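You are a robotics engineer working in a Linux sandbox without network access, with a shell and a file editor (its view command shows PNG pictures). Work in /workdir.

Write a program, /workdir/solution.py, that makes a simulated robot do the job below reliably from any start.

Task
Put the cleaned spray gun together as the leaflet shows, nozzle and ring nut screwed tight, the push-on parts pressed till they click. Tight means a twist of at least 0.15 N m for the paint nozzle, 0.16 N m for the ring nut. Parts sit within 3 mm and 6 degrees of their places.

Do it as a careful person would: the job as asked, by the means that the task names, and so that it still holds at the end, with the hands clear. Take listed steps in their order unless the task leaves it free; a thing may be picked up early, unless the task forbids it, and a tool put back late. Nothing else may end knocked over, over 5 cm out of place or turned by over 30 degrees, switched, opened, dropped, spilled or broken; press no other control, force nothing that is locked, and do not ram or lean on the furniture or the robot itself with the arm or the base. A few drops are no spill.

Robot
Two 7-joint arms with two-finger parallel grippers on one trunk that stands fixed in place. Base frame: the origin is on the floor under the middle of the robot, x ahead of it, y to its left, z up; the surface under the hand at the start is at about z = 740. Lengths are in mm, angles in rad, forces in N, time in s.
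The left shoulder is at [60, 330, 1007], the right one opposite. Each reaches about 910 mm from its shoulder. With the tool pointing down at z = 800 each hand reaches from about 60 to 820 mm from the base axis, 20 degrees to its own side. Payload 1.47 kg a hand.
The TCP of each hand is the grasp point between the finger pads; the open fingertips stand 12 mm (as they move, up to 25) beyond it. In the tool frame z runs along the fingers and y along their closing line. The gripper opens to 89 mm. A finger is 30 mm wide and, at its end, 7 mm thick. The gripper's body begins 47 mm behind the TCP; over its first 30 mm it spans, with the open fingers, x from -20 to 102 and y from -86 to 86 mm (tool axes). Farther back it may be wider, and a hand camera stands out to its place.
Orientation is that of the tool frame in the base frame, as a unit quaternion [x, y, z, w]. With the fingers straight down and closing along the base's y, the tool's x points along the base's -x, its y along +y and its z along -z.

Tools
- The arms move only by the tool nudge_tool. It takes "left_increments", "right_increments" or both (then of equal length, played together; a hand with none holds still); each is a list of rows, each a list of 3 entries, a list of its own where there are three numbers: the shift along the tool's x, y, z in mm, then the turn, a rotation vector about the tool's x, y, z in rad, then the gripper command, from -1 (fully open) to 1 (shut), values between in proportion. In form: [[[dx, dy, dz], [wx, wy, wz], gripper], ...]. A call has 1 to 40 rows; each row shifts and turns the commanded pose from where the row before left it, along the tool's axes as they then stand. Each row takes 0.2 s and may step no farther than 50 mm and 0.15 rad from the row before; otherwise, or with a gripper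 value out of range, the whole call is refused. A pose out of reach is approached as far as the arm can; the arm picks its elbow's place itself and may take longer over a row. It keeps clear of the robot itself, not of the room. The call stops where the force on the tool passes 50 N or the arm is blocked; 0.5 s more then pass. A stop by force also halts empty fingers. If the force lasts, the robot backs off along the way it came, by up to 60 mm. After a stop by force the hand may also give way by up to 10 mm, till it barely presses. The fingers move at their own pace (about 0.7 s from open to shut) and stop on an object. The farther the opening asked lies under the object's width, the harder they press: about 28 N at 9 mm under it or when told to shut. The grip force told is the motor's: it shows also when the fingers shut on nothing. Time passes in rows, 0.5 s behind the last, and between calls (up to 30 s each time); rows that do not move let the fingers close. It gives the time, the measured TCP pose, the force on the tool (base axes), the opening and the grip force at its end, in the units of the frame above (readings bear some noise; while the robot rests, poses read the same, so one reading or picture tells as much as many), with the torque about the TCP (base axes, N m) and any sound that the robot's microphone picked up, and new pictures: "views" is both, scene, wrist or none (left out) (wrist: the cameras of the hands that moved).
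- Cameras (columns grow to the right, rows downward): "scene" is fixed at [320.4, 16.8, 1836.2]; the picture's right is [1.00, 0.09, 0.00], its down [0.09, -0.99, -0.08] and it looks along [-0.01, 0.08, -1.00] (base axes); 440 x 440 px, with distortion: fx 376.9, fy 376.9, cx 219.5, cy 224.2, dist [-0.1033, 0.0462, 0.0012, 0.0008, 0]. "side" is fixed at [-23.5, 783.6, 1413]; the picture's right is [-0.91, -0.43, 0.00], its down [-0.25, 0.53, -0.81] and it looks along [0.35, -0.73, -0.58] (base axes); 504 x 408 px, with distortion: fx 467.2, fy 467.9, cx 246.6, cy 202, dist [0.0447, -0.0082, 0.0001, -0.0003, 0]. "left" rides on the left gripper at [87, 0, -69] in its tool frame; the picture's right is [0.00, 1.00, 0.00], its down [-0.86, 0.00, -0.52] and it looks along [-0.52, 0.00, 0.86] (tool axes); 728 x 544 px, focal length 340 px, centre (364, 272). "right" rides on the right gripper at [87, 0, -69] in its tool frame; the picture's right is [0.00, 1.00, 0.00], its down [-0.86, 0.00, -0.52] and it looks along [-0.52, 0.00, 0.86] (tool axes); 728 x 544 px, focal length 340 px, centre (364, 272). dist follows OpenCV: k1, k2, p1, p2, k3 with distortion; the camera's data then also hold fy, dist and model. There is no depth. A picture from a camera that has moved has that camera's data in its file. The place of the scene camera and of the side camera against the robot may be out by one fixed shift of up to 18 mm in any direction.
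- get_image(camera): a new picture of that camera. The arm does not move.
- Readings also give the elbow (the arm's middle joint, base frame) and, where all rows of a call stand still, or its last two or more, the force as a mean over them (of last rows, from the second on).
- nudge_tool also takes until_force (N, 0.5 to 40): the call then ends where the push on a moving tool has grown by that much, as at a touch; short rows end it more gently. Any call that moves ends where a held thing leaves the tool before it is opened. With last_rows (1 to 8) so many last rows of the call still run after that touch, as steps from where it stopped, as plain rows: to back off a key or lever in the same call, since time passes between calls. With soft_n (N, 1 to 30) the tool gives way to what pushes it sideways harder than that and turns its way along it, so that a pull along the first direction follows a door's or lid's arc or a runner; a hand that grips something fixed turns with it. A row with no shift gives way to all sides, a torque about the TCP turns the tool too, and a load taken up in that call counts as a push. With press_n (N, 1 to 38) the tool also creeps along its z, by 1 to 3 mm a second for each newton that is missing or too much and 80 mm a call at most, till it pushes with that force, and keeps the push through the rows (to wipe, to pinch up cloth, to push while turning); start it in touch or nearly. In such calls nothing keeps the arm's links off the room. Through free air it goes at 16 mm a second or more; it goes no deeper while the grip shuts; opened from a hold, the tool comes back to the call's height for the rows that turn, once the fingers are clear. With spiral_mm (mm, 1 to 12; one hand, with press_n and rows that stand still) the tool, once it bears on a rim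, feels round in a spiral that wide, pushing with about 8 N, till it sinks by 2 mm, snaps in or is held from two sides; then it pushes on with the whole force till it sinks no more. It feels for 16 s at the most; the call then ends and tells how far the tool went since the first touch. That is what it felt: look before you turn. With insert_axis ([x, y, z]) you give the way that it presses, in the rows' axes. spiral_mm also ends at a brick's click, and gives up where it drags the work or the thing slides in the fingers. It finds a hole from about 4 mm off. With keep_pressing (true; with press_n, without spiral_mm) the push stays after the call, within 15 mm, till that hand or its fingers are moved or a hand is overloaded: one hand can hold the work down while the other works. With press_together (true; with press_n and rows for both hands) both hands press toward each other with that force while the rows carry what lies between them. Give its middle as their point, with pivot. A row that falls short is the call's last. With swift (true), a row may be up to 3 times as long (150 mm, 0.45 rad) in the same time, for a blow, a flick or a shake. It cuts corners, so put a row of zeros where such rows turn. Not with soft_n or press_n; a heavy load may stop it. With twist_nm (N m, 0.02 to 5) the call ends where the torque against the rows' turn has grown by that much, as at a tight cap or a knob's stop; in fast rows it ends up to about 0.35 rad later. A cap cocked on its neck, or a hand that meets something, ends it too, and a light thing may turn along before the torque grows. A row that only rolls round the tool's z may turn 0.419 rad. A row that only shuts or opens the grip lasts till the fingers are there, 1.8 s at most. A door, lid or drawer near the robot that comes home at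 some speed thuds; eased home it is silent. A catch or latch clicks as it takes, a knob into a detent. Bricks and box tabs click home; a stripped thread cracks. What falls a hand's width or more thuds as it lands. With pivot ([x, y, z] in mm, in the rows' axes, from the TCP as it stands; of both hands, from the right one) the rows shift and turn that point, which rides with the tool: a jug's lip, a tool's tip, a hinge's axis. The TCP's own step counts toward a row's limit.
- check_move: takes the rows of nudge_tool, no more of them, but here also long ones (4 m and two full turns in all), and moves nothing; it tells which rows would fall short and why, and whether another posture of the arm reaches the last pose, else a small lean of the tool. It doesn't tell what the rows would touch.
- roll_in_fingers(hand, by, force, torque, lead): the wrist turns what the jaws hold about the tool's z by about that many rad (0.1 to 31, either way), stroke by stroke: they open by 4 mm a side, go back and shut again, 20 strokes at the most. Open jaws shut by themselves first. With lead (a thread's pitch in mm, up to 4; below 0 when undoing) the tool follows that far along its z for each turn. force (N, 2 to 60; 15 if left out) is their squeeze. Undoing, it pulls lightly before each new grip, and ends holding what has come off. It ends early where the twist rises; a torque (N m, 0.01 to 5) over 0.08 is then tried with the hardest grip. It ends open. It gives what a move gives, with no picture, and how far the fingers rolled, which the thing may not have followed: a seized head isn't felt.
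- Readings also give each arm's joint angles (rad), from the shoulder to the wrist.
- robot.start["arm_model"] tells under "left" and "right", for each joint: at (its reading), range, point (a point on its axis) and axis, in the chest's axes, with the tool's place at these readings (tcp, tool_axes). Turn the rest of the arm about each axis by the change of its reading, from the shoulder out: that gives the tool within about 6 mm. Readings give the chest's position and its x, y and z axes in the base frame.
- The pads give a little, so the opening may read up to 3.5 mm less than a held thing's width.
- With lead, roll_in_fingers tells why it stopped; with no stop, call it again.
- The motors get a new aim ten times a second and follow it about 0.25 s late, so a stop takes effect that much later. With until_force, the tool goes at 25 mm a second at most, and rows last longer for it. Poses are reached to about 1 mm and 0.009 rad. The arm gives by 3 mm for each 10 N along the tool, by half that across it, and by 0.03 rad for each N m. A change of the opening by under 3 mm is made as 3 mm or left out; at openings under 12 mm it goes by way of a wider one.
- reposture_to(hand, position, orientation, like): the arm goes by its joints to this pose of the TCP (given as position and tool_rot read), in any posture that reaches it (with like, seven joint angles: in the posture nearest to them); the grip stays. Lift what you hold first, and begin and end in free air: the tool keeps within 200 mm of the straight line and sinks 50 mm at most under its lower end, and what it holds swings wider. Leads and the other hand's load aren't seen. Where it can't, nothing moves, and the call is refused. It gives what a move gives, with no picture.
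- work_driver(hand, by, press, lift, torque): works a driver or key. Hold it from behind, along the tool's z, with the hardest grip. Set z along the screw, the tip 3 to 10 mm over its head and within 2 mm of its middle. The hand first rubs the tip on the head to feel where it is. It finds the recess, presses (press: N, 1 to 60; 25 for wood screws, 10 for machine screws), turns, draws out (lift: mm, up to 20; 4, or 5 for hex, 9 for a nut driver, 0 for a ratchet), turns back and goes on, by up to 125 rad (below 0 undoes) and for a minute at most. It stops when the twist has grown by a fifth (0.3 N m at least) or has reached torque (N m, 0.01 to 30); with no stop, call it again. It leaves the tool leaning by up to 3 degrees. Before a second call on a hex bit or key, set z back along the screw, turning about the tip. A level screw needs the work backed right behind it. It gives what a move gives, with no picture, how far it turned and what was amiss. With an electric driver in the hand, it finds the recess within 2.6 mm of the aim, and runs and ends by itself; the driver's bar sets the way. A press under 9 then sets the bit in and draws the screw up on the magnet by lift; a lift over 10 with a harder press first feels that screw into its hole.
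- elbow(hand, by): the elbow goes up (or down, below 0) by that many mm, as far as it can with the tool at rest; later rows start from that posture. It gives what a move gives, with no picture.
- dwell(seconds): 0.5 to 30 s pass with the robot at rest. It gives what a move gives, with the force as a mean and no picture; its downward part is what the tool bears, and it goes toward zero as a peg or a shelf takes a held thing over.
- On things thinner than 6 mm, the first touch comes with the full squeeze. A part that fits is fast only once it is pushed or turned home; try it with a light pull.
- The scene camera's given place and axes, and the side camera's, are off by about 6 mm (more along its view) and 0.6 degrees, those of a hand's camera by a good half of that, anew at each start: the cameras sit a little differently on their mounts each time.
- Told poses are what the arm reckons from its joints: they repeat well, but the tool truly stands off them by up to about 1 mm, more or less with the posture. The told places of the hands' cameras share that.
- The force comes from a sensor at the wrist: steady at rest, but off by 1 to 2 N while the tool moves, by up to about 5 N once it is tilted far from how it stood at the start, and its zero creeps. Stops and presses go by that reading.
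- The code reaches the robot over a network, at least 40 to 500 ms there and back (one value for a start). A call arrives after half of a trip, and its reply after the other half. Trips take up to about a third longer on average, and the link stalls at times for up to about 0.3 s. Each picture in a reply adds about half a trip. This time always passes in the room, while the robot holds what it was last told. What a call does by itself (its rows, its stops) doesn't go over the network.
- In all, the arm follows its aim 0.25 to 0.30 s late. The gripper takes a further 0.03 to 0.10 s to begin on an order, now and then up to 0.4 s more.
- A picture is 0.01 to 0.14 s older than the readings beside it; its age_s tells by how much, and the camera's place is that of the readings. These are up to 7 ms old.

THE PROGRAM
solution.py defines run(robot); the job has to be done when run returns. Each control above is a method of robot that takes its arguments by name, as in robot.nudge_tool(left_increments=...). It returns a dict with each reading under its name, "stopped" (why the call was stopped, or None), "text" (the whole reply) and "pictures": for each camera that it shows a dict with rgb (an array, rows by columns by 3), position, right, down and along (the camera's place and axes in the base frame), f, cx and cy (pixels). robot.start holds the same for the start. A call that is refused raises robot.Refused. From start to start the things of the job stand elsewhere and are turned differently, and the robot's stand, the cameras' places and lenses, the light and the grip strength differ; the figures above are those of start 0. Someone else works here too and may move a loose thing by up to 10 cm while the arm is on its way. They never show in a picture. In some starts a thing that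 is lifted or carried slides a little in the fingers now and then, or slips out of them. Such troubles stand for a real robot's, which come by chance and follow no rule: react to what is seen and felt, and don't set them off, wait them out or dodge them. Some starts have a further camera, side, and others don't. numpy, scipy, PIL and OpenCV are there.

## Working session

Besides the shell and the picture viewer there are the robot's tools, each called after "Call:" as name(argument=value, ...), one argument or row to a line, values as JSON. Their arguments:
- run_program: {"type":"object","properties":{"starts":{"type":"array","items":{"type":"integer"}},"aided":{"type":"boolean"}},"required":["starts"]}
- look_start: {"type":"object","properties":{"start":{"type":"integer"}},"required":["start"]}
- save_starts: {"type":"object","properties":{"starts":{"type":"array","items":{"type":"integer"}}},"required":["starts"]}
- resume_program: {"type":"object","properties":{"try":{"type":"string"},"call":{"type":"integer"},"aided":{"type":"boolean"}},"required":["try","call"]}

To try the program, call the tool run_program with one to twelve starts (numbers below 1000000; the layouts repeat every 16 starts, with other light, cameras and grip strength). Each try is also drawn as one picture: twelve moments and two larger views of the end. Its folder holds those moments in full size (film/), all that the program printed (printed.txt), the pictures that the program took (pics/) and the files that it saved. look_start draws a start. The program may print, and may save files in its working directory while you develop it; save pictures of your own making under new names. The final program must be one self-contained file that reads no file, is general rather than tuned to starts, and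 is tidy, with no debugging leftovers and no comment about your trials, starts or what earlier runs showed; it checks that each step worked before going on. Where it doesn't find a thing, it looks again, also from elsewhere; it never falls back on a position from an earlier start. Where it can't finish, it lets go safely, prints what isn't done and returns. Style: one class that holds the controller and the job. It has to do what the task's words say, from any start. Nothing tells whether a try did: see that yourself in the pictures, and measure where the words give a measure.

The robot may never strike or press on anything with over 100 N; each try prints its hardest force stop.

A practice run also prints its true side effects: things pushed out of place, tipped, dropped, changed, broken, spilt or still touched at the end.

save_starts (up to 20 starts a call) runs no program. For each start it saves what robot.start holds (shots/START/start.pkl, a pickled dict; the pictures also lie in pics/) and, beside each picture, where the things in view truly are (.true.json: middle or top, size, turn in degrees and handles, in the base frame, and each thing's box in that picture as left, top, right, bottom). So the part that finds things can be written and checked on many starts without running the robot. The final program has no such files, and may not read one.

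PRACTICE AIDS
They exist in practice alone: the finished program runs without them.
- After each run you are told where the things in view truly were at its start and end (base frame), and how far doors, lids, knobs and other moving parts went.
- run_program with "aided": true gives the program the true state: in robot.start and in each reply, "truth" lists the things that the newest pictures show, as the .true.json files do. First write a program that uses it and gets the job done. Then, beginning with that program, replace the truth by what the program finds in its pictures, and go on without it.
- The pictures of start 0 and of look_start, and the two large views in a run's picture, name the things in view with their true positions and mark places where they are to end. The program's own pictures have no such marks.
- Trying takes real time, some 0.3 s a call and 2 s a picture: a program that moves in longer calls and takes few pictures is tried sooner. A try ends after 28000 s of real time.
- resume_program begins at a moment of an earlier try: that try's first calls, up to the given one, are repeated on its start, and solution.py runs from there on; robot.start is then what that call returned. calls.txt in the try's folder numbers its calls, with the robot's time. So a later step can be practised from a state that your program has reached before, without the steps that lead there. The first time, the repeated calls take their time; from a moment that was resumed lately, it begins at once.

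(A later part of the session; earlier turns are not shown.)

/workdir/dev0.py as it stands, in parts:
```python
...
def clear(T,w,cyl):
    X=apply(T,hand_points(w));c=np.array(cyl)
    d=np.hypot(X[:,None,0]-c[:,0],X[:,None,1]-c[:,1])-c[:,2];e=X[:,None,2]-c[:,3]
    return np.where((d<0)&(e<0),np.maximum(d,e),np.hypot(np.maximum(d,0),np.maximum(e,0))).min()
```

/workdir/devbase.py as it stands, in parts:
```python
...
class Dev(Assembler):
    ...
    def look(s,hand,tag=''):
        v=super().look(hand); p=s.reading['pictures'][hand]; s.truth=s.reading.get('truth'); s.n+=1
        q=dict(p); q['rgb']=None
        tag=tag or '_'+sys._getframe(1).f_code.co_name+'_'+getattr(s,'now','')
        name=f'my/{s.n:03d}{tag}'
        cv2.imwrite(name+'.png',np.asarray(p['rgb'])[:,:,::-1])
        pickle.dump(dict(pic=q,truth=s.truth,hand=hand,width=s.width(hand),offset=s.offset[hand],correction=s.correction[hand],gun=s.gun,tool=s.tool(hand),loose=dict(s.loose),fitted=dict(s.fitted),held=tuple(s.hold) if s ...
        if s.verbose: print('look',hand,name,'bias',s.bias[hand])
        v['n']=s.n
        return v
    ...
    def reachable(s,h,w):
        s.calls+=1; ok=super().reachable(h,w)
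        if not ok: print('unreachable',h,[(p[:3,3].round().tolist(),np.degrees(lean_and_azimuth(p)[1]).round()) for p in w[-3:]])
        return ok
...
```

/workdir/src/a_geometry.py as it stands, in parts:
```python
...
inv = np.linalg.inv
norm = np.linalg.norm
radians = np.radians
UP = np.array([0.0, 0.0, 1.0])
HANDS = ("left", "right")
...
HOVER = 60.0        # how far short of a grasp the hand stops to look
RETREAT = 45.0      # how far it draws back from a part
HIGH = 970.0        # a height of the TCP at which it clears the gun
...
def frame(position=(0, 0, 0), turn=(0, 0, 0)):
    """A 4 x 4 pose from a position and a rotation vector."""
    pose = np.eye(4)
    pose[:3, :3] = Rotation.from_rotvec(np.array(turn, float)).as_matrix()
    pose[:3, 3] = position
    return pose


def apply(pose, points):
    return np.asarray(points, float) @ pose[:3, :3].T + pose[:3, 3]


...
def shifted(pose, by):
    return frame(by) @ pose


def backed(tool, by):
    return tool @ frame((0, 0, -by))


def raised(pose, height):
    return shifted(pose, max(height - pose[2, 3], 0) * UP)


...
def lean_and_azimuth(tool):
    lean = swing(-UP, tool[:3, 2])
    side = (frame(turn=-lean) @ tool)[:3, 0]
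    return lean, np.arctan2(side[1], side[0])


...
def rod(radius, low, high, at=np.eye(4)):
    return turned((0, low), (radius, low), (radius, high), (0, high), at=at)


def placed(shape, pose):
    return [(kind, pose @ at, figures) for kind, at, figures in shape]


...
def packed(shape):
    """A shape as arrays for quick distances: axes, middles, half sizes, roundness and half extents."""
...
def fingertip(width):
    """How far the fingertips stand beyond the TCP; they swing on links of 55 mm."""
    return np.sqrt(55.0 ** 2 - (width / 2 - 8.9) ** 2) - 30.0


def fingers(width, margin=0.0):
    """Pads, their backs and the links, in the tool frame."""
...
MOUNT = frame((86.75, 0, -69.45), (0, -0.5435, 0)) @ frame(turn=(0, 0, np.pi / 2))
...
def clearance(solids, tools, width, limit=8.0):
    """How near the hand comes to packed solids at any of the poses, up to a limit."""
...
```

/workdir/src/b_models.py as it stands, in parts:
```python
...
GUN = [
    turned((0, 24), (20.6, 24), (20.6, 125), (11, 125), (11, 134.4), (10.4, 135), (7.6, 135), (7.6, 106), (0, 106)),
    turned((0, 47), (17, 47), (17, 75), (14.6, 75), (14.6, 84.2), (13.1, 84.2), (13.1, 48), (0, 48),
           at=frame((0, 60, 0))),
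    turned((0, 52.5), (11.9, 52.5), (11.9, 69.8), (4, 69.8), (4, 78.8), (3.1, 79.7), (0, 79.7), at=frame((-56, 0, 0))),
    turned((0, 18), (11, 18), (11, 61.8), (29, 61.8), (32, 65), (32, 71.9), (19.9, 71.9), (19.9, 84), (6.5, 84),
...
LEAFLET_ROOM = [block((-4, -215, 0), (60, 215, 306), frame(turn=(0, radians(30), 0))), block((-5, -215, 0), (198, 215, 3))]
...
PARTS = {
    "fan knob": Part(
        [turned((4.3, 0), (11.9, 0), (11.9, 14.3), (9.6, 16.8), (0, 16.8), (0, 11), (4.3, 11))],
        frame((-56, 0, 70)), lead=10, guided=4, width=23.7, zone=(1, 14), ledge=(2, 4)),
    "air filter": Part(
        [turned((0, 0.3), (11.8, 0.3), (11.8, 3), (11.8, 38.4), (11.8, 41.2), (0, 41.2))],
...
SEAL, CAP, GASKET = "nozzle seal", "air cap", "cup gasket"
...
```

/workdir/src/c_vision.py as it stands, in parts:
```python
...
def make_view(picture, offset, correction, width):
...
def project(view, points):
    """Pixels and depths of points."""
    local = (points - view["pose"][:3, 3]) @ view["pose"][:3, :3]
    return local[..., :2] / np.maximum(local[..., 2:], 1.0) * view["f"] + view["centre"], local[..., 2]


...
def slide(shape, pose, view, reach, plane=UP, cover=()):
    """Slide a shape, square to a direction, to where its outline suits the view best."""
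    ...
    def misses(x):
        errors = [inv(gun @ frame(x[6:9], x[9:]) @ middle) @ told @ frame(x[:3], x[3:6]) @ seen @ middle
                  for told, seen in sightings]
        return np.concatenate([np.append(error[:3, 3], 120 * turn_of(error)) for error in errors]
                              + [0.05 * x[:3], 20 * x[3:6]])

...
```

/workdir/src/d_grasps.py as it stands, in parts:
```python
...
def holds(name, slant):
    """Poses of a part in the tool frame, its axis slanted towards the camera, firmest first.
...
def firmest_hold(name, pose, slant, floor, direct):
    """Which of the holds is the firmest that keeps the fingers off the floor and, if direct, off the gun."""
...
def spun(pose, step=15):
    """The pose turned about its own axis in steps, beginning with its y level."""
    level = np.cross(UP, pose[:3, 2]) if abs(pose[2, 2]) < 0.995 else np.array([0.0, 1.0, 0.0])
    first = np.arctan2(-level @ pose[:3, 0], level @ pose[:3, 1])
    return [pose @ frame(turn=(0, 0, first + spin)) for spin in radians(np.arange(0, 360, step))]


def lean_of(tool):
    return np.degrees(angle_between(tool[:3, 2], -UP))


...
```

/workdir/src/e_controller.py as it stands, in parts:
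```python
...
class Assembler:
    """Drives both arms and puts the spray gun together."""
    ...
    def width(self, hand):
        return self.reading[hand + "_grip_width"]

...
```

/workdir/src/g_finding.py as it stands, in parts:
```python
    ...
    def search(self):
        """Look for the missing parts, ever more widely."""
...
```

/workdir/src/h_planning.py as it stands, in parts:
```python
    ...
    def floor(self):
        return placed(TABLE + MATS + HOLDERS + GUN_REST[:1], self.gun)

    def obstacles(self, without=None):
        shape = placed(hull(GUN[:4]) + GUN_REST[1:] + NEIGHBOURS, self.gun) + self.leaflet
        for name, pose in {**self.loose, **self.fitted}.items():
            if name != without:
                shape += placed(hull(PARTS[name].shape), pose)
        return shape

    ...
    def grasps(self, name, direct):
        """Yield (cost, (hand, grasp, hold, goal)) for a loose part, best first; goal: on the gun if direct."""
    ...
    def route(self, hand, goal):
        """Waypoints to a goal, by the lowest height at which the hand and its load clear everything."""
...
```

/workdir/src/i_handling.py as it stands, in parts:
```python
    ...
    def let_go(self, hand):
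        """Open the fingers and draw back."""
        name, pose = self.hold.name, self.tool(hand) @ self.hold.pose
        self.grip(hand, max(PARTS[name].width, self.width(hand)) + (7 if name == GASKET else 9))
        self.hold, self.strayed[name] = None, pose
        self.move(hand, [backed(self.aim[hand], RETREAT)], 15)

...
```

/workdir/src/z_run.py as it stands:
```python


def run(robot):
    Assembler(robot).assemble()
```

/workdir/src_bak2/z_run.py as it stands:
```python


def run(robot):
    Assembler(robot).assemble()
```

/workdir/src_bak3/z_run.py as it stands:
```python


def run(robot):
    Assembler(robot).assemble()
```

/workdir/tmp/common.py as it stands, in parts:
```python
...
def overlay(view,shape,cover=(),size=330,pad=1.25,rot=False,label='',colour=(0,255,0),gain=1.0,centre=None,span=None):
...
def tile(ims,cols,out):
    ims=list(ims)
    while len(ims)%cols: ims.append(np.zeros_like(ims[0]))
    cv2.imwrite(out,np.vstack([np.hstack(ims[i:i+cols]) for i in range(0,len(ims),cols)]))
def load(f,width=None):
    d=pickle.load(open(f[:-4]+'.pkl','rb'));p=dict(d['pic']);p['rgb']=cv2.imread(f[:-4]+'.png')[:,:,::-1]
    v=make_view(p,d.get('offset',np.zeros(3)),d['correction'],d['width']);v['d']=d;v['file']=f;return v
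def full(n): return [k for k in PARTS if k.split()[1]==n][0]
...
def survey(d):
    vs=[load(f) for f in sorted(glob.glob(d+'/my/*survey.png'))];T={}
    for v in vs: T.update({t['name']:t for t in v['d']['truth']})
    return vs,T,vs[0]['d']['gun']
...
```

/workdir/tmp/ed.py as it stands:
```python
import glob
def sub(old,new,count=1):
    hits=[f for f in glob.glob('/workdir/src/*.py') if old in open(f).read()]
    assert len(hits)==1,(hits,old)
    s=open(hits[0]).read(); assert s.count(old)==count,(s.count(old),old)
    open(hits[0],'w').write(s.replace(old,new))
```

View /workdir/runs/043_start38/film.png

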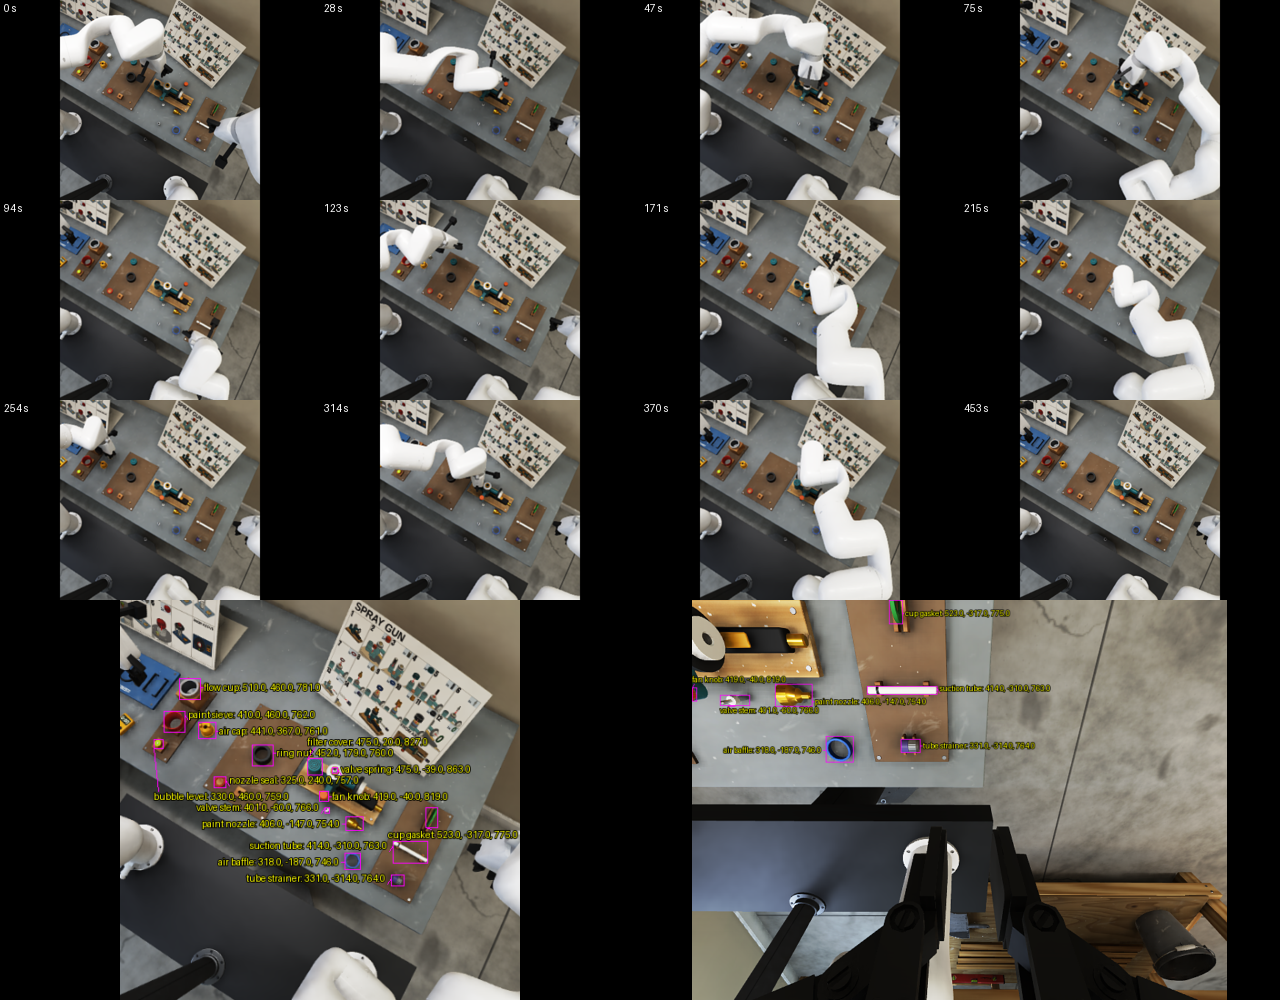

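```bash
cd /workdir && cat > tmp/t35.py <<'E'
import re,sys,glob,numpy as np
np.set_printoptions(suppress=True,precision=1)
for r in sorted(glob.glob(f'runs/{sys.argv[1]}_*')):
    L=open(r+'/log.txt').read().split('\n');base=None;tr='';slid='';look=''
    for l in L:
        if l.startswith('look'): look=l.split()[2][3:]+' '+l.split()[1][0]
        if 'track' in l: tr=l.strip();slid=''
        if 'SLID' in l: slid=l.strip()
        m=re.search(r'CMP (gripped|held) w=(\S+) s0=(\S+) (.*) err \[(.*)\] tilt est (\S+) true (\S+)',l)
        if m:
            e=np.array(m[5].split(),float)
            if m[1]=='gripped': base=e;last=0;continue
            if base is None: continue
            d=np.linalg.norm(e-base)
            if slid or (d>2.3 and abs(d-last)>1.5): print(r[-2:],look,'s0',m[3],tr[6:],slid,'| err',e-base,'%.0f/%.0f'%(float(m[6]),float(m[7])))
            last=d
E
python3 tmp/t35.py 043 | cut -c1-170
```

```text
32 052_pick_filter l s0 0.33 stayed 0.26 score 0.41 SLID [ 1.96  0.28 -1.09] 1.3 deg | err [ 0.8 -1.3  1.3] 1/0
32 058_insert_filter l s0 0.33 stayed 0.14 score 0.31 SLID [-26.08   0.15 -20.15] 59.4 deg | err [-5.1  3.5 11.2] 59/1
32 059_regroup_filter l s0 0.33 stayed 0.06 score 0.26 SLID [23.03 -0.97 18.52] 48.9 deg | err [ 1.2 -1.5  2.6] 11/0
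32 060_line_up_filter l s0 0.33 stayed 0.12 score 0.29 SLID [ 2.84 -0.    2.5 ] 1.0 deg | err [ 3.6 -2.4  0.1] 1/11
32 063_insert_filter l s0 0.33 stayed 0.08 score 0.25 SLID [-0.78  0.16 -2.85] 2.8 deg | err [ 2.1 -1.4  2.6] 2/4
32 085_pick_spring l s0 0.40 stayed 0.25 score 0.33 SLID [-0.9   0.31  1.51] 1.2 deg | err [-0.4 -0.2 -1.1] 1/0
32 089_insert_spring l s0 0.40 stayed 0.19 score 0.39 SLID [-0.58 -0.28 -0.37] 0.1 deg | err [-0.5  1.5 -2.3] 1/1
32 142_insert_baffle l s0 0.45 stayed 0.43 score 0.49 SLID [ 0.29  0.02 -0.3 ] 0.5 deg | err [-0.4 -0.1  0.2] 0/0
32 152_insert_cap l s0 0.38 stayed 0.30 score 0.46 SLID [ 0.31 -0.11 -0.82] 1.6 deg | err [-0.7 -0.4 -0.6] 2/0
32 185_insert_tube r s0 0.73 stayed 0.62 score 0.73 SLID [ 1.07  0.03 -1.56] 1.2 deg | err [ 0.  -0.5  0.1] 89/90
33 046_line_up_filter l s0 0.28 stayed 0.29 score 0.41 SLID [ 0.54 -0.6   0.53] 0.6 deg | err [ 0.9  1.6 -0.9] 0/1
33 069_line_up_spring l s0 0.41 stayed 0.41 score 0.49 SLID [ 3.22 -0.11  2.23] 1.2 deg | err [ 3.5 -0.6 -2.4] 1/0
33 070_line_up_spring l s0 0.41 stayed 0.27 score 0.44 SLID [-1.75 -0.   -2.63] 0.6 deg | err [ 1.1  0.3 -0.3] 1/1
33 081_line_up_stem l s0 0.30 stayed 0.27 score 0.41 SLID [-2.19  0.47  0.35] 3.7 deg | err [-0.6 -1.2 -1.3] 4/1
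33 151_insert_baffle l s0 0.40 stayed 0.32 score 0.42 SLID [ 0.51 -0.13 -1.03] 0.6 deg | err [-0.4  1.   0.3] 2/0
33 160_insert_cap l s0 0.36 stayed 0.41 score 0.48 SLID [ 1.06 -0.11 -0.84] 2.0 deg | err [ 1.  -0.1  0.9] 2/0
34 035_line_up_knob l s0 0.40 stayed 0.07 score 0.62 SLID [-0.27 -0.   -1.76] 0.1 deg | err [ 0.4 -0.1 -0.1] 0/0
34 061_line_up_cover l s0 0.49 stayed 0.32 score 0.55 SLID [-0.   -0.04 -0.8 ] 0.3 deg | err [-0.7  0.2 -0.3] 0/0
34 072_line_up_spring l s0 0.35 stayed 0.34 score 0.43 SLID [-0.03  0.26  0.5 ] 0.7 deg | err [ 0.5 -0.5 -0.3] 1/0
34 075_insert_spring l s0 0.35 stayed 0.39 score 0.50 SLID [-0.27  0.23  1.44] 5.7 deg | err [ 1.5 -1.3 -1.6] 6/1
34 160_line_up_nozzle l s0 0.39 stayed 0.44 score 0.46  | err [-3.5  2.5  1.5] 0/0
34 192_insert_nut l s0 0.39 stayed 0.31 score 0.39 SLID [-0.26  0.09 -0.38] 1.2 deg | err [ 0.1 -0.4  0.9] 1/2
34 212_insert_gasket r s0 0.40 stayed 0.45 score 0.58 SLID [-0.32  0.3  -0.87] 0.3 deg | err [ 1.  -0.8  2.7] 90/90
36 037_insert_knob l s0 0.63 stayed 0.40 score 0.47 SLID [ 1.36 -0.   -1.52] 0.8 deg | err [ 0.9 -0.6  2.6] 1/0
36 080_insert_stem l s0 0.40 stayed 0.43 score 0.50 SLID [ 1.06 -0.14 -0.11] 1.1 deg | err [ 0.8 -0.4  0.3] 1/0
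36 117_insert_nozzle l s0 0.40 stayed 0.25 score 0.51 SLID [-0.67 -0.06 -1.17] 1.0 deg | err [-0.8  1.4  0.3] 1/0
36 138_insert_cap l s0 0.34 stayed 0.47 score 0.53 SLID [ 0.15 -0.05  1.43] 4.1 deg | err [-2.1  0.3 -1.4] 4/0
36 156_pick_gasket r s0 0.39 stayed 0.61 score 0.69 SLID [-0.07 -0.1  -0.11] 0.6 deg | err [0.7 0.3 0.9] 89/91
36 157_lay_down_gasket r s0 0.39 stayed 0.55 score 0.67 SLID [-0.28 -0.27  0.14] 1.0 deg | err [0.3 0.8 0.4] 91/91
37 047_line_up_filter l s0 0.35 stayed 0.44 score 0.51 SLID [ 1.24 -0.09 -0.67] 0.8 deg | err [-0.  -0.6  0.8] 0/0
37 066_pick_spring l s0 0.37 stayed 0.37 score 0.51 SLID [-0.65  0.02  0.8 ] 1.6 deg | err [-0.1 -0.1 -0.4] 2/0
37 076_pick_stem r s0 0.28 stayed 0.32 score 0.51 SLID [-1.05 -1.33  0.27] 2.0 deg | err [-1.5  0.7 -0.1] 2/2
37 079_insert_stem r s0 0.28 stayed 0.40 score 0.46 SLID [0.18 0.07 1.18] 2.5 deg | err [-2.1 -0.2 -1.7] 2/1
37 101_insert_seal r s0 0.55 stayed 0.31 score 0.54 SLID [-0.92  0.03 -1.57] 15.8 deg | err [ 0.  -0.   0.3] 14/14
37 117_insert_nozzle r s0 0.44 stayed 0.08 score 0.56 SLID [-0.95  0.11 -1.8 ] 1.3 deg | err [-0.8  0.1 -1.1] 2/3
37 127_line_up_baffle r s0 0.52 stayed 0.00 score 0.41 SLID [-2.04  0.03 -2.75] 1.1 deg | err [-2.9 -1.  -3.8] 1/1
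37 128_line_up_baffle r s0 0.52 stayed 0.37 score 0.63 SLID [ 0.95 -0.1  -2.39] 2.8 deg | err [-1.8 -0.  -1.3] 2/1
37 175_line_up_baffle r s0 0.52 stayed 0.08 score 0.69 SLID [ 0.08 -0.05 -4.57] 0.4 deg | err [-1.9 -0.6 -0.5] 0/1
```

```bash
cd /workdir && cat > tmp/t36.py <<'E'
exec(open('/workdir/tmp/common.py').read())
ims=[]
for f in [glob.glob('runs/042_start3/my/*insert_gasket.png')[0],glob.glob('runs/043_start32/my/*insert_gasket.png')[0]]:
    v=load(f);w=v['d']['width'];v['fingers']=[]
    sh=placed(fingers(w)[:4],v['tool'])
    c=project(v,apply(v['tool'],(0,0,18)))[0]
    ims.append(overlay(v,sh,size=560,centre=c,span=75,gain=2.2))
tile(ims,2,'tmp/o.png')
E
python3 tmp/t36.py
```

```text
(no output)
```

View /workdir/tmp/o.png

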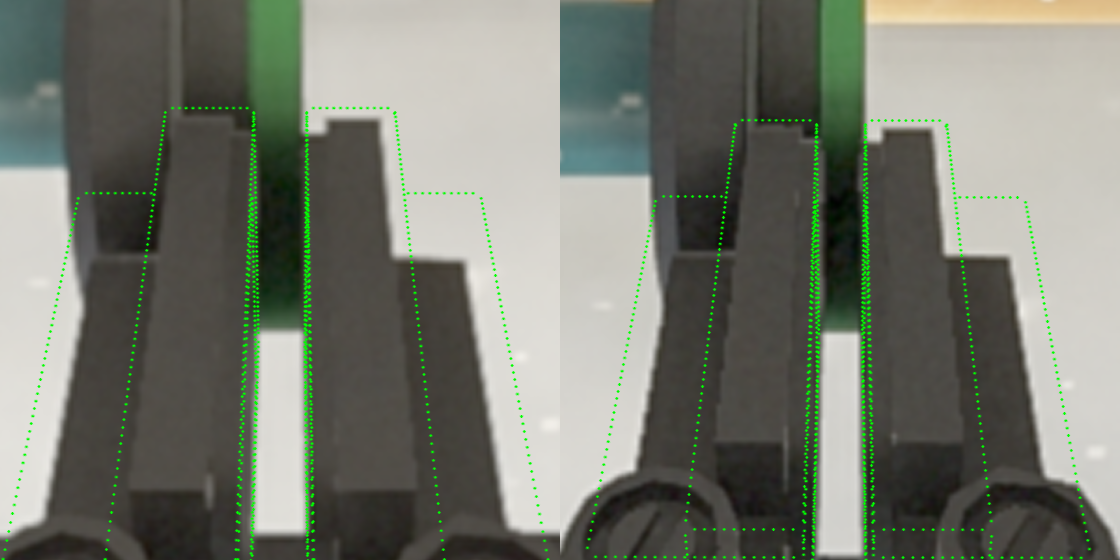

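```bash
cd /workdir && cat > tmp/e2.py <<'E'
from ed import sub
sub("((-12, pad, tip - 46), (12, pad + 15, tip - 8))","((-13, pad, tip - 46), (13, pad + 15, tip - 11))")
sub("fingertip(4.2) + 25.5)","fingertip(4.2) + 21.5)")
sub("way = [shifted(tool, back * seat[:3, 2]) for back in (8 if name == GASKET else 5, part.lead + 15)]","way = [shifted(tool, back * seat[:3, 2]) for back in (16 if name == GASKET else 5, part.lead + 15)]")
# the mount
sub("def make_view(picture, offset, correction, width):","def make_view(picture, offset, mount, correction, width):")
sub("tool = told @ inv(MOUNT)","tool = told @ inv(mount)")
sub("make_view(picture, self.offset[hand], self.correction[hand], self.width(hand))","make_view(picture, self.offset[hand], self.camera[hand], self.correction[hand], self.width(hand))")
sub("        self.correction = {hand","        self.camera = {hand: MOUNT for hand in HANDS}\n        self.correction = {hand")
sub("        sightings = []\n        ahead","        sightings, forward = [], []\n        ahead")
sub("""            view = self.look(hand)
            pose = slide(GUN""","""            view = self.look(hand)
            forward.append(self.bias[hand][2] / view["told"][2, 2])
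            pose = slide(GUN""")
sub("        self.correction[hand], gun = hand_eye","        self.camera[hand] = MOUNT @ frame(np.median(forward) * UP)\n        self.correction[hand], gun = hand_eye")
sub("lead=10, guided=4,","lead=10, guided=6,")
sub("lead=16, guided=4,","lead=16, guided=5.5,")
sub("lead=24, guided=10,","lead=24, guided=15,")
sub("lead=46, guided=2,","lead=46, guided=10,")
sub("lead=34, guided=2.5,","lead=34, guided=5,")
sub("lead=12, guided=5,","lead=12, guided=6,")
sub("lead=12, guided=4,","lead=12, guided=6,")
E
cd tmp && python3 e2.py && cd .. && sed -i "s/d.get('offset',np.zeros(3)),d\['correction'\]/d.get('offset',np.zeros(3)),d.get('camera',MOUNT),d['correction']/" tmp/common.py && sed -i "s/offset=s.offset\[hand\],/offset=s.offset[hand],camera=s.camera[hand],/" devbase.py && cat > tmp/off.py <<'E'
import sys,pickle,time,glob,os
exec(compile(''.join(open(f).read() for f in sorted(glob.glob('/workdir/src/[a-y]_*.py'))),'src','exec'))
np.set_printoptions(suppress=True,precision=2,linewidth=170)
class R:
    Refused=Exception
    def __init__(s,n): s.start=pickle.load(open(f'/workdir/shots/{n%16}/start.pkl','rb'))
class U(pickle.Unpickler):
    def find_class(s,m,n): return globals()[n] if n=='Hold' else super().find_class(m,n)
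def state(run,n,ck):
    j=Assembler(R(n));j.__dict__.update(U(open(f'/workdir/runs/{run}_start{n}/my/ck_{ck}.ck','rb')).load());return j
def show(j,name,k=3):
    for direct in (True,False):
        t=time.time()
        for c,(h,tool,held,goal) in islice(j.grasps(name,direct),k):
            print(' ',direct,'%.1f'%c,h,'lean %.0f az %.0f'%(lean_of(tool),np.degrees(lean_and_azimuth(tool)[1])),'held',held[:3,3],held[:3,2],'goal lean %.0f az %.0f'%(lean_of(goal),np.degrees(lean_and_azimuth(goal)[1])),'%.1fs'%(time.time()-t))
E
cat > tmp/t37.py <<'E'
exec(open('/workdir/tmp/off.py').read())
j=state('043',38,'stem');name='valve stem';print(j.loose[name][:3,3]-j.gun[:3,3]);show(j,name)
pose=j.loose[name];part=PARTS[name];shape=j.obstacles(name);solids=packed(shape);ev=packed(shape+j.floor())
for slant in range(-60,61,15):
    row=[]
    for tp in spun(pose,30):
        i=firmest_hold(name,tp,slant,ev,True)
        if i is None: row.append('  --  ');continue
        tool=tp@inv(holds(name,slant)[0][i]);hover=backed(tool,HOVER)
        a=clearance(solids,[backed(tool,b) for b in (0,20,40,60)],part.width+10);b=clearance(solids,[shifted(tool,u*UP) for u in (25,60,100)],part.width+10)
        row.append('%3.0f/%2.0f'%(a,b))
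    print(slant,' '.join(row))
E
python3 tmp/t37.py
```

```text
[-73.82 -20.55  -0.02]
-60  -8/-8  -7/-7  -7/-5  -7/-8  -7/-7  -4/-8  -1/-8   2/-6  -6/ 0  -0/-7  -4/-7  -8/-7
-45  -9/-6  -8/-7  -6/-5  -9/-6  -8/-7  -8/-8  -5/-8  -1/-8   2/-4  -2/-8  -7/-8  -8/-8
-30  -8/-5  -7/-4  -5/-1  -8/-5  -8/-7  -8/-6  -6/-9  -1/-7  -1/-6  -6/-9  -8/-7  -8/-7
-15  -8/-7  -8/-5  -5/-4  -8/-7  -7/-7  -8/-7  -2/-7   5/-1  -4/-3  -3/-5  -8/-7  -7/-8
0  -6/-8  -1/-1  -2/-6  -6/-6  -6/-7  -6/-7  -6/-8  -1/-1  -2/ 1  -6/-6  -6/-7  -6/-7
15  -2/-7  -3/-1  -4/-3  -3/-5  -8/-7  -7/-8  -8/-7  -8/-5  -5/-4  -8/-7  -7/-7  -8/-7
30  -6/-9  -1/-7  -1/-6  -6/-9  -8/-7  -8/-7  -8/-5  -7/-4  -5/-1  -8/-5  -8/-7  -8/-6
45  -5/-8  -1/-8   1/-4  -2/-8  -7/-8  -8/-8  -9/-6  -8/-7  -6/-5  -9/-6  -8/-7  -8/-8
60  -1/-8   2/-6   2/ 0  -0/-7  -4/-7  -8/-7  -8/-8  -7/-7  -7/-5  -7/-8  -7/-7  -4/-8
```

```bash
cd /workdir && grep -n -B14 -A4 'limit at 55' runs/043_start34/log.txt | grep -v -e track | cut -c1-330 | head -40; ls runs/043_start34/my | grep -e nozzle | grep png | tr '\n' ' '
```

```text
760-  CMP held w=30.0 s0=0.39 paint nozzle err [-0.85 -0.42  2.69] tilt est 0.1 true 0.0
761-move left True [412.2  166.34 933.44] [ 0.22 -0.28 -0.12] [-0.9 -0.5 -0.7]   
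762-look left my/161_line_up_nozzle bias [ 0.11 -1.36  0.21]
764-  CMP held w=30.0 s0=0.39 paint nozzle err [-0.56 -0.35  2.88] tilt est 0.1 true 0.0
765-move left True [412.41 166.58 933.45] [ 0.1  -0.54  0.16] [-0.8 -0.6 -0.8]   
766-   >> nudge_tool stopped in row 40 (left hand): the force on the tool changed by as much as was asked; the commanded pose now lies on the row's line, as far along as the tool got
767-move left False [412.42 166.52 890.26] [-0.71  0.22  4.35] [-1.8 -0.7  1. ] {'until_force': 2.5} stopped in row 40 (left hand): the force on the tool changed by as much as was asked; the commanded pose now lies on the row's line, as far along as the tool got [0.115, 0.068, 0.162, 3.11, -0.232, -1.084, -0.033]
768-look left my/162_insert_nozzle bias [-0.09 -1.49  0.23]
770-  CMP held w=30.0 s0=0.39 paint nozzle err [-0.56 -0.88  3.11] tilt est 0.2 true 0.0
771-   inserted to 5.2 of 5.8 [-1.8 -0.7  1. ]
772-grip left 39.0 39.6 0.0 [-0.9 -0.4  0.1]
773:   >> nudge_tool stopped in row 2 (left hand): the force on the tool passed its limit at 55 N (the readings are from after the stop); the commanded pose is now the measured one
774:move left False [377.62 186.03 916.96] [ 33.7  -16.23 -27.03] [-21.9  17.3  14.2]  stopped in row 2 (left hand): the force on the tool passed its limit at 55 N (the readings are from after the stop); the commanded pose is now the measured one [1.087, 0.157, -0.892, 3.091, -0.394, -1.134, 0.171]
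775-look left my/163_check_seat_nozzle bias [ 1.17 -1.71  0.19]
776-  TRUE seat miss [-0.54  1.31  2.03] tilt 0 yaw 134.0
777-  seat paint nozzle score 0.43 height 3.3 tilt 0.6 [-0.27  0.06] yaw -0.0
778-grip left 43.4 43.5 0.1 [-0.8 -0.4  0.1]
119_overlook_nozzle.png 120_approach_nozzle.png 121_approach_nozzle.png 122_close_on_nozzle.png 123_pick_nozzle.png 124_regroup_nozzle.png 125_overlook_nozzle.png 126_overlook_nozzle.png 127_overlook_nozzle.png 128_overlook_nozzle.png 129_approach_nozzle.png 130_approach_nozzle.png 131_close_on_nozzle.png 132_pick_nozzle.png 133_lay_down_nozzle.png 134_overlook_nozzle.png 135_overlook_nozzle.png 136_overlook_nozzle.png 137_overlook_nozzle.png 138_approach_nozzle.png 139_approach_nozzle.png 140_close_on_nozzle.png 141_pick_nozzle.png 142_lay_down_nozzle.png 143_overlook_nozzle.png 144_overlook_nozzle.png 145_overlook_nozzle.png 146_overlook_nozzle.png 147_approach_nozzle.png 148_approach_nozzle.png 149_close_on_nozzle.png 150_pick_nozzle.png 151_lay_down_nozzle.png 152_overlook_nozzle.png 153_overlook_nozzle.png 154_overlook_nozzle.png 155_overlook_nozzle.png 156_approach_nozzle.png 157_approach_nozzle.png 158_close_on_nozzle.png 159_pick_nozzle.png 160_line_up_nozzle.png 161_line_up_nozzle.png 162_insert_nozzle.png 163_check_seat_nozzle.png 164_screw_nozzle.png 165_screw_nozzle.png 166_check_seat_nozzle.png 
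```

```bash
cd /workdir && python3 - <<'E'
import pickle,numpy as np,re,glob
np.set_printoptions(suppress=True,precision=2,linewidth=200)
d=pickle.load(open('/workdir/shots/1/start.pkl','rb'));m=d['arm_model']['left']
for k in m: print(k,np.array(m[k]).tolist())
for r in sorted(glob.glob('runs/043_*')):
    part=''
    for l in open(r+'/log.txt'):
        if l.startswith('====='): part=l.split()[2]
        m=re.match(r'move (\w+) (\w+) \[(.*?)\] \[(.*?)\] \[(.*?)\](.*)',l)
        if m:
            miss=np.array(m[4].split(),float);j=re.search(r'\[([-\d., ]+)\]$',m[6].strip())
            if 'until' not in m[6] and np.linalg.norm(miss)>2.5: print(r[-2:],part,m[1],m[2],m[3],miss,j and j[1])
E
```

```text
at [1.06762, -0.49375, -0.39898, 2.0642, -0.18658, 1.53868, -2.42426]
range [[-3.05433, 3.05433], [-2.02458, 2.05949], [-3.05433, 3.05433], [-0.05236, 3.15905], [-3.05433, 3.05433], [-1.65806, 3.10669], [-3.05433, 3.05433]]
point [[60.0, 330.0, 0.0], [60.0, 330.0, 0.0], [-7.0, 451.7, 258.0], [31.4, 424.2, 280.9], [300.5, 208.1, 346.0], [300.5, 208.1, 346.0], [357.8, 158.2, 248.9]]
axis [[0.0, 0.0, -1.0], [0.876, 0.4823, 0.0], [0.2286, -0.4152, -0.8806], [0.6422, 0.7441, -0.1841], [-0.7526, 0.6576, 0.0324], [0.658, 0.753, 0.0013], [-0.0007, -0.0012, 1.0]]
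slides [False, False, False, False, False, False, False]
tcp [357.9, 158.3, 99.1]
tool_axes [[-1.0, 0.0009, -0.0007], [0.0009, 1.0, 0.0012], [0.0007, 0.0012, -1.0]]
32  right True 424.49 171.45 955.72 [-1.48  0.83 -1.85] None
32 filter left True 425.25 121.33 870.44 [-1.48 -0.3  -2.38] None
32 tube right True 423.63 -51.43 906.52 [1.54 2.62 1.14] None
34  right True  425.54  158.69 1060.87 [-2.14  0.21 -2.27] None
34  right True 425.54  48.69 955.87 [-3.04  0.01 -2.27] None
34 filter left False 424.93 221.96 895.71 [ 0.33  6.2  -3.69] -1.691, 0.496, 2.002, 2.464, -0.538, 0.963, -0.024
34 nozzle left False 407.63 163.31 941.41 [145.05  62.32 -15.8 ] -0.04, 0.155, 0.15, 1.993, 0.281, 1.014, 1.234
34 nozzle left False 377.62 186.03 916.96 [ 33.7  -16.23 -27.03] 1.087, 0.157, -0.892, 3.091, -0.394, -1.134, 0.171
36 spring left True 529.35 108.   945.66 [ 0.48  0.59 -3.91] None
37  right True 423.73  71.06 955.33 [ 0.91 -1.76 -2.1 ] None
```

```bash
cd /workdir && cat > tmp/t38.py <<'E'
exec(open('/workdir/tmp/common.py').read())
ims=[]
for f in [sorted(glob.glob(f'runs/{r}_start3/my/*check_seat_gasket.png'))[-1] for r in ('041','042')]:
    v=load(f);G=v['d']['gun'];c=project(v,apply(G@PARTS[GASKET].seat,(0,0,2)))[0]
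    ims.append(overlay(v,placed([rod(0.1,0,0.1)],G@PARTS[GASKET].seat),size=450,centre=c,span=100,gain=1.5))
tile(ims,2,'tmp/o.png')
E
python3 tmp/t38.py
```

```text
(no output)
```

View /workdir/tmp/o.png

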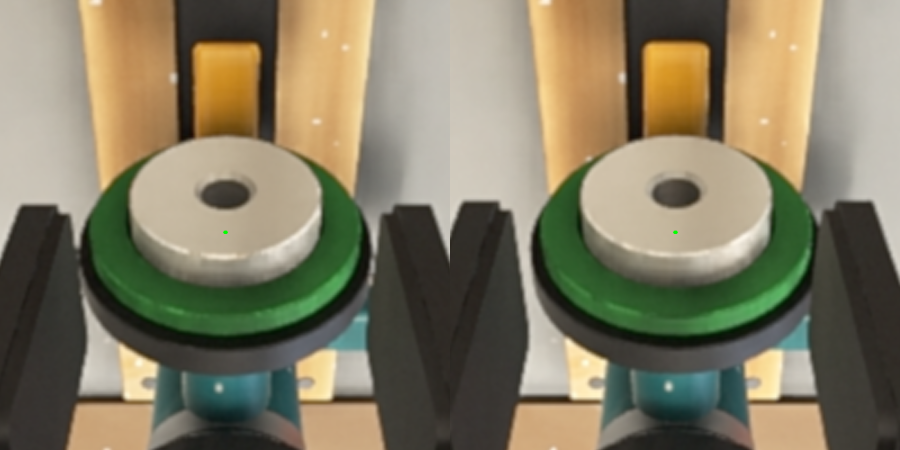

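```bash
cd /workdir && cat > tmp/e3.py <<'E'
from ed import sub
sub("""        across = tool[1, 3] * (-1 if hand == "left" else 1)
        return lean / 12 + (lean / 35) ** 2 + twist / 300 + (max(twist - 110, 0) / 25) ** 2 + max(across + 50, 0) / 150
""","""        across = tool[1, 3] * (-1 if hand == "left" else 1)
        folded = 280 - norm(self.wrist(hand, tool))
        return (lean / 12 + (lean / 35) ** 2 + twist / 300 + (max(twist - 110, 0) / 25) ** 2
                + max(across + 50, 0) / 150 + (max(folded, 0) / 35) ** 2)
""")
sub("a wrist near its stop and a reach across","a wrist near its stop or the shoulder, and a reach across")
sub('''    def bearing(self, hand, tool):
        """The direction from the shoulder to the wrist."""
        x, y, _ = apply(tool, (0, 0, -247)) - self.arm_model[hand]["point"][0]
''','''    def wrist(self, hand, tool):
        """Where the wrist is, from the shoulder."""
        return apply(tool, (0, 0, -247)) - self.arm_model[hand]["point"][0] - self.reading["chest position"]

    def bearing(self, hand, tool):
        x, y, _ = self.wrist(hand, tool)
''')
sub("way += [shifted(tool, up * UP) for up in (25, 60, 100)]","way += [shifted(backed(tool, by), 12 * UP) for by in (0, 20, 40)]")
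sub("""        for direct, limit in ((True, 40),) if name == SEAL else ((True, 16), (False, 30), (True, 40)):
""","""        for direct, limit in ((True, 40 if self.laid_down or name == SEAL else 16), (False, 30), (True, 60)):
""")
sub("""                if self.reachable(hand, [raised(hover, HIGH), hover, tool, raised(tool, HIGH), raised(goal, HIGH), goal]):
""","""                way = [raised(hover, HIGH), hover, tool, raised(tool, HIGH), raised(goal, HIGH), goal]
                if self.reachable(hand, way + [backed(goal, RETREAT + 15)]):
""")
sub("if self.reachable(hand, self.route(hand, goal) + [tool]):","if self.reachable(hand, self.route(hand, goal) + [tool, backed(tool, RETREAT + 15)]):")
sub("        self.clicked = False\n        self.gun = None","        self.clicked = self.laid_down = False\n        self.gun = None")
sub("        self.misses.clear()\n","        self.misses.clear()\n        self.laid_down = False\n")
sub("""until_force=3)
        self.let_go(hand)

    # ------------------------------------------------------------ putting on""","""until_force=3)
        self.let_go(hand)
        self.laid_down = True

    # ------------------------------------------------------------ putting on""")
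sub("        lift = 40 * UP\n        if self.over","        lift = [12 * UP, 12 * UP - 35 * tool[:3, 2]]\n        if self.over")
sub("lift = max(part.lead + 6 - (inv(seat) @ self.loose[name])[2, 3], 3) * seat[:3, 2]","lift = [max(part.lead + 6 - (inv(seat) @ self.loose[name])[2, 3], 3) * seat[:3, 2]]")
sub("[shifted(self.aim[hand], lift)], 3 if name == SEAL else 20)","[shifted(self.aim[hand], by) for by in lift], 3 if name == SEAL else 12)")
sub("for turn in radians(np.arange(-75, 76, 15))]","for turn in radians(np.arange(-30, 31, 15))]")
sub("            seen, score = max(fits + [(seen, score + 0.1)], key=lambda item: item[1])\n","""            best = max(fits, key=lambda item: item[1])
            seen, score = best if best[1] > max(score + 0.12, 0.38) else (seen, score)
""")
sub("spiral_mm=3,","spiral_mm=4,")
E
cd tmp && python3 e3.py && cd .. && cat > tmp/t39.py <<'E'
exec(open('/workdir/tmp/off.py').read())
import json
def truth(n):
    T={}
    for f in glob.glob(f'/workdir/runs/02[12]_start{n+16}/my/*survey.pkl'):
        T.update({t['name']:t for t in pickle.load(open(f,'rb'))['truth']})
    return T
def tpose(t):
    n=t['name'];h=t['size'][2];c=np.array(t['centre'],float);yaw=radians(t['yaw'])
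    P=frame(c,(0,0,yaw))@frame(turn=(radians(t['tilt']),0,0)) if t['tilt']>45 else frame(c,(0,0,yaw))
    if n in('tube strainer','cup gasket'): P=P@frame(turn=(np.pi,0,0))
    return P@frame((0,0,-h/2))
def scene(n):
    T=truth(n);j=Assembler(R(n));j.gun=frame(np.array(T[GASKET]['centre'])-(48,-277,35))
    j.loose={k:tpose(T[k]) for k in PARTS}
    if 'leaflet' in T:
        t=T['leaflet'];j.leaflet=placed(LEAFLET_ROOM,frame(t['centre'][:2]+[740],(0,0,radians(t['yaw']+90)))@frame((-76,0,0)))
    return j
def best(j,name,direct):
    for c,(h,tool,held,goal) in j.grasps(name,direct): return '%s%.0f(%s%.0f/%.0f)'%('' if direct else 'I',c,h[0],lean_of(tool),lean_of(goal)),c
    return 'NONE',99
if __name__=='__main__':
  for n in map(int,sys.argv[1:]):
    j=scene(n);out=[]
    for name in PARTS:
        if name!=SEAL:
            s,c=best(j,name,True)
            if c>16: s+=' '+best(j,name,False)[0]
            if c>5: out.append(name.split()[1]+' '+s)
        del j.loose[name];j.fitted[name]=j.gun@PARTS[name].seat
    print(n,bool(j.leaflet),' | '.join(out),flush=True)
E
grep -c . tmp/t39.py; (python3 tmp/t39.py 0 1 2 3 4 5 6 7 > tmp/a.txt 2>&1 & python3 tmp/t39.py 8 9 10 11 12 13 14 15 > tmp/b.txt 2>&1; wait); cat tmp/a.txt tmp/b.txt
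```

```text
31
0 True nozzle 14(l30/60) | gasket 7(r0/0) | strainer 16(l30/30)
1 True nozzle NONE I16(r15/15) | baffle 6(l15/15) | gasket 7(r0/0) | strainer 13(r30/30)
2 True nozzle 13(l30/60) | gasket 8(r0/0) | strainer 14(l30/30)
3 True knob 7(r15/15) | nozzle 13(l30/60) | gasket 7(r0/0) | strainer 13(r30/30)
4 True nozzle 13(l30/60) | baffle 5(l0/0) | gasket 8(r0/0) | strainer 13(r30/30)
5 True nozzle 14(r30/60) | gasket 7(r0/0) | strainer 14(r30/30)
6 True stem 13(l30/30) | nozzle NONE I10(r21/15) | gasket 7(r0/0) | strainer 13(r30/30)
7 True knob 6(l15/15) | nozzle 20(r0/90) I6(r0/0) | gasket 8(r0/0) | strainer 13(r30/30)
8 True spring NONE NONE | nozzle 20(r24/90) I6(r24/0) | gasket 7(r0/0) | strainer 13(r30/30)
9 True nozzle 26(l21/75) I14(l33/30) | baffle 6(l15/15) | gasket 7(r0/0) | strainer 13(r30/30)
10 True nozzle 13(l30/60) | gasket 8(r0/0) | strainer 15(l30/30)
11 True nozzle 13(l30/60) | gasket 8(r0/0) | strainer 13(r30/30)
12 True nozzle 15(l15/75) | gasket 7(r0/0) | strainer 13(r30/30)
13 True stem 6(r0/0) | nozzle 21(l15/90) I8(l21/15) | gasket 7(r0/0) | strainer 13(r30/30)
14 True nozzle 19(l15/90) I4(l0/0) | gasket 7(r0/0) | strainer 13(r30/30)
15 True nozzle 13(l30/60) | gasket 8(r0/0) | strainer 13(r30/30)
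```

```bash
cd /workdir; ls; wc -l src/*; cat build.py; cat f g
```

```text
__pycache__
base.py
build.py
dev0.py
devbase.py
f
g
lg
lib.py
pics
runs
shots
solution.py
src
src_bak1
src_bak2
src_bak3
start0
tmp
  285 src/a_geometry.py
  159 src/b_models.py
  264 src/c_vision.py
   90 src/d_grasps.py
  156 src/e_controller.py
   36 src/f_bench.py
  190 src/g_finding.py
  160 src/h_planning.py
  384 src/i_handling.py
   94 src/j_job.py
    4 src/z_run.py
 1822 total
import glob,sys
src=''.join(open(f).read() for f in sorted(glob.glob('/workdir/src/[a-y]_*.py')))
if len(sys.argv)>1: src+='\n\n'+open('/workdir/devbase.py').read()+open(sys.argv[1]).read()
else: src+=open('/workdir/src/z_run.py').read()
open('/workdir/solution.py','w').write(src); compile(src,'s','exec'); print(src.count('\n'),'lines')
#!/bin/bash
# f RUN START [width]
sed -e 's/stopped in row \([0-9]*\) ([a-z]* hand): the force on the tool changed by as much as was asked; the commanded pose now lies on the row.s line, as far along as the tool got/STOP\1/' runs/$1_start$2/log.txt | grep -v -e '^move .* True' -e '^look' -e '^grip' -e 'STOP[0-9]*$' -e "until_force': [0-9.]*} STOP" -e CHECKP -e track -e 'CMP held' -e 'heard: snap$' | awk '!(/watch/ && $NF>0.33)' | cut -c1-${3:-150}
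#!/bin/bash
# g RUN START part : log of one part
./f $1 $2 ${4:-150} | awk -v p="$3" '/^=====/{on=($0 ~ p)} on'
```

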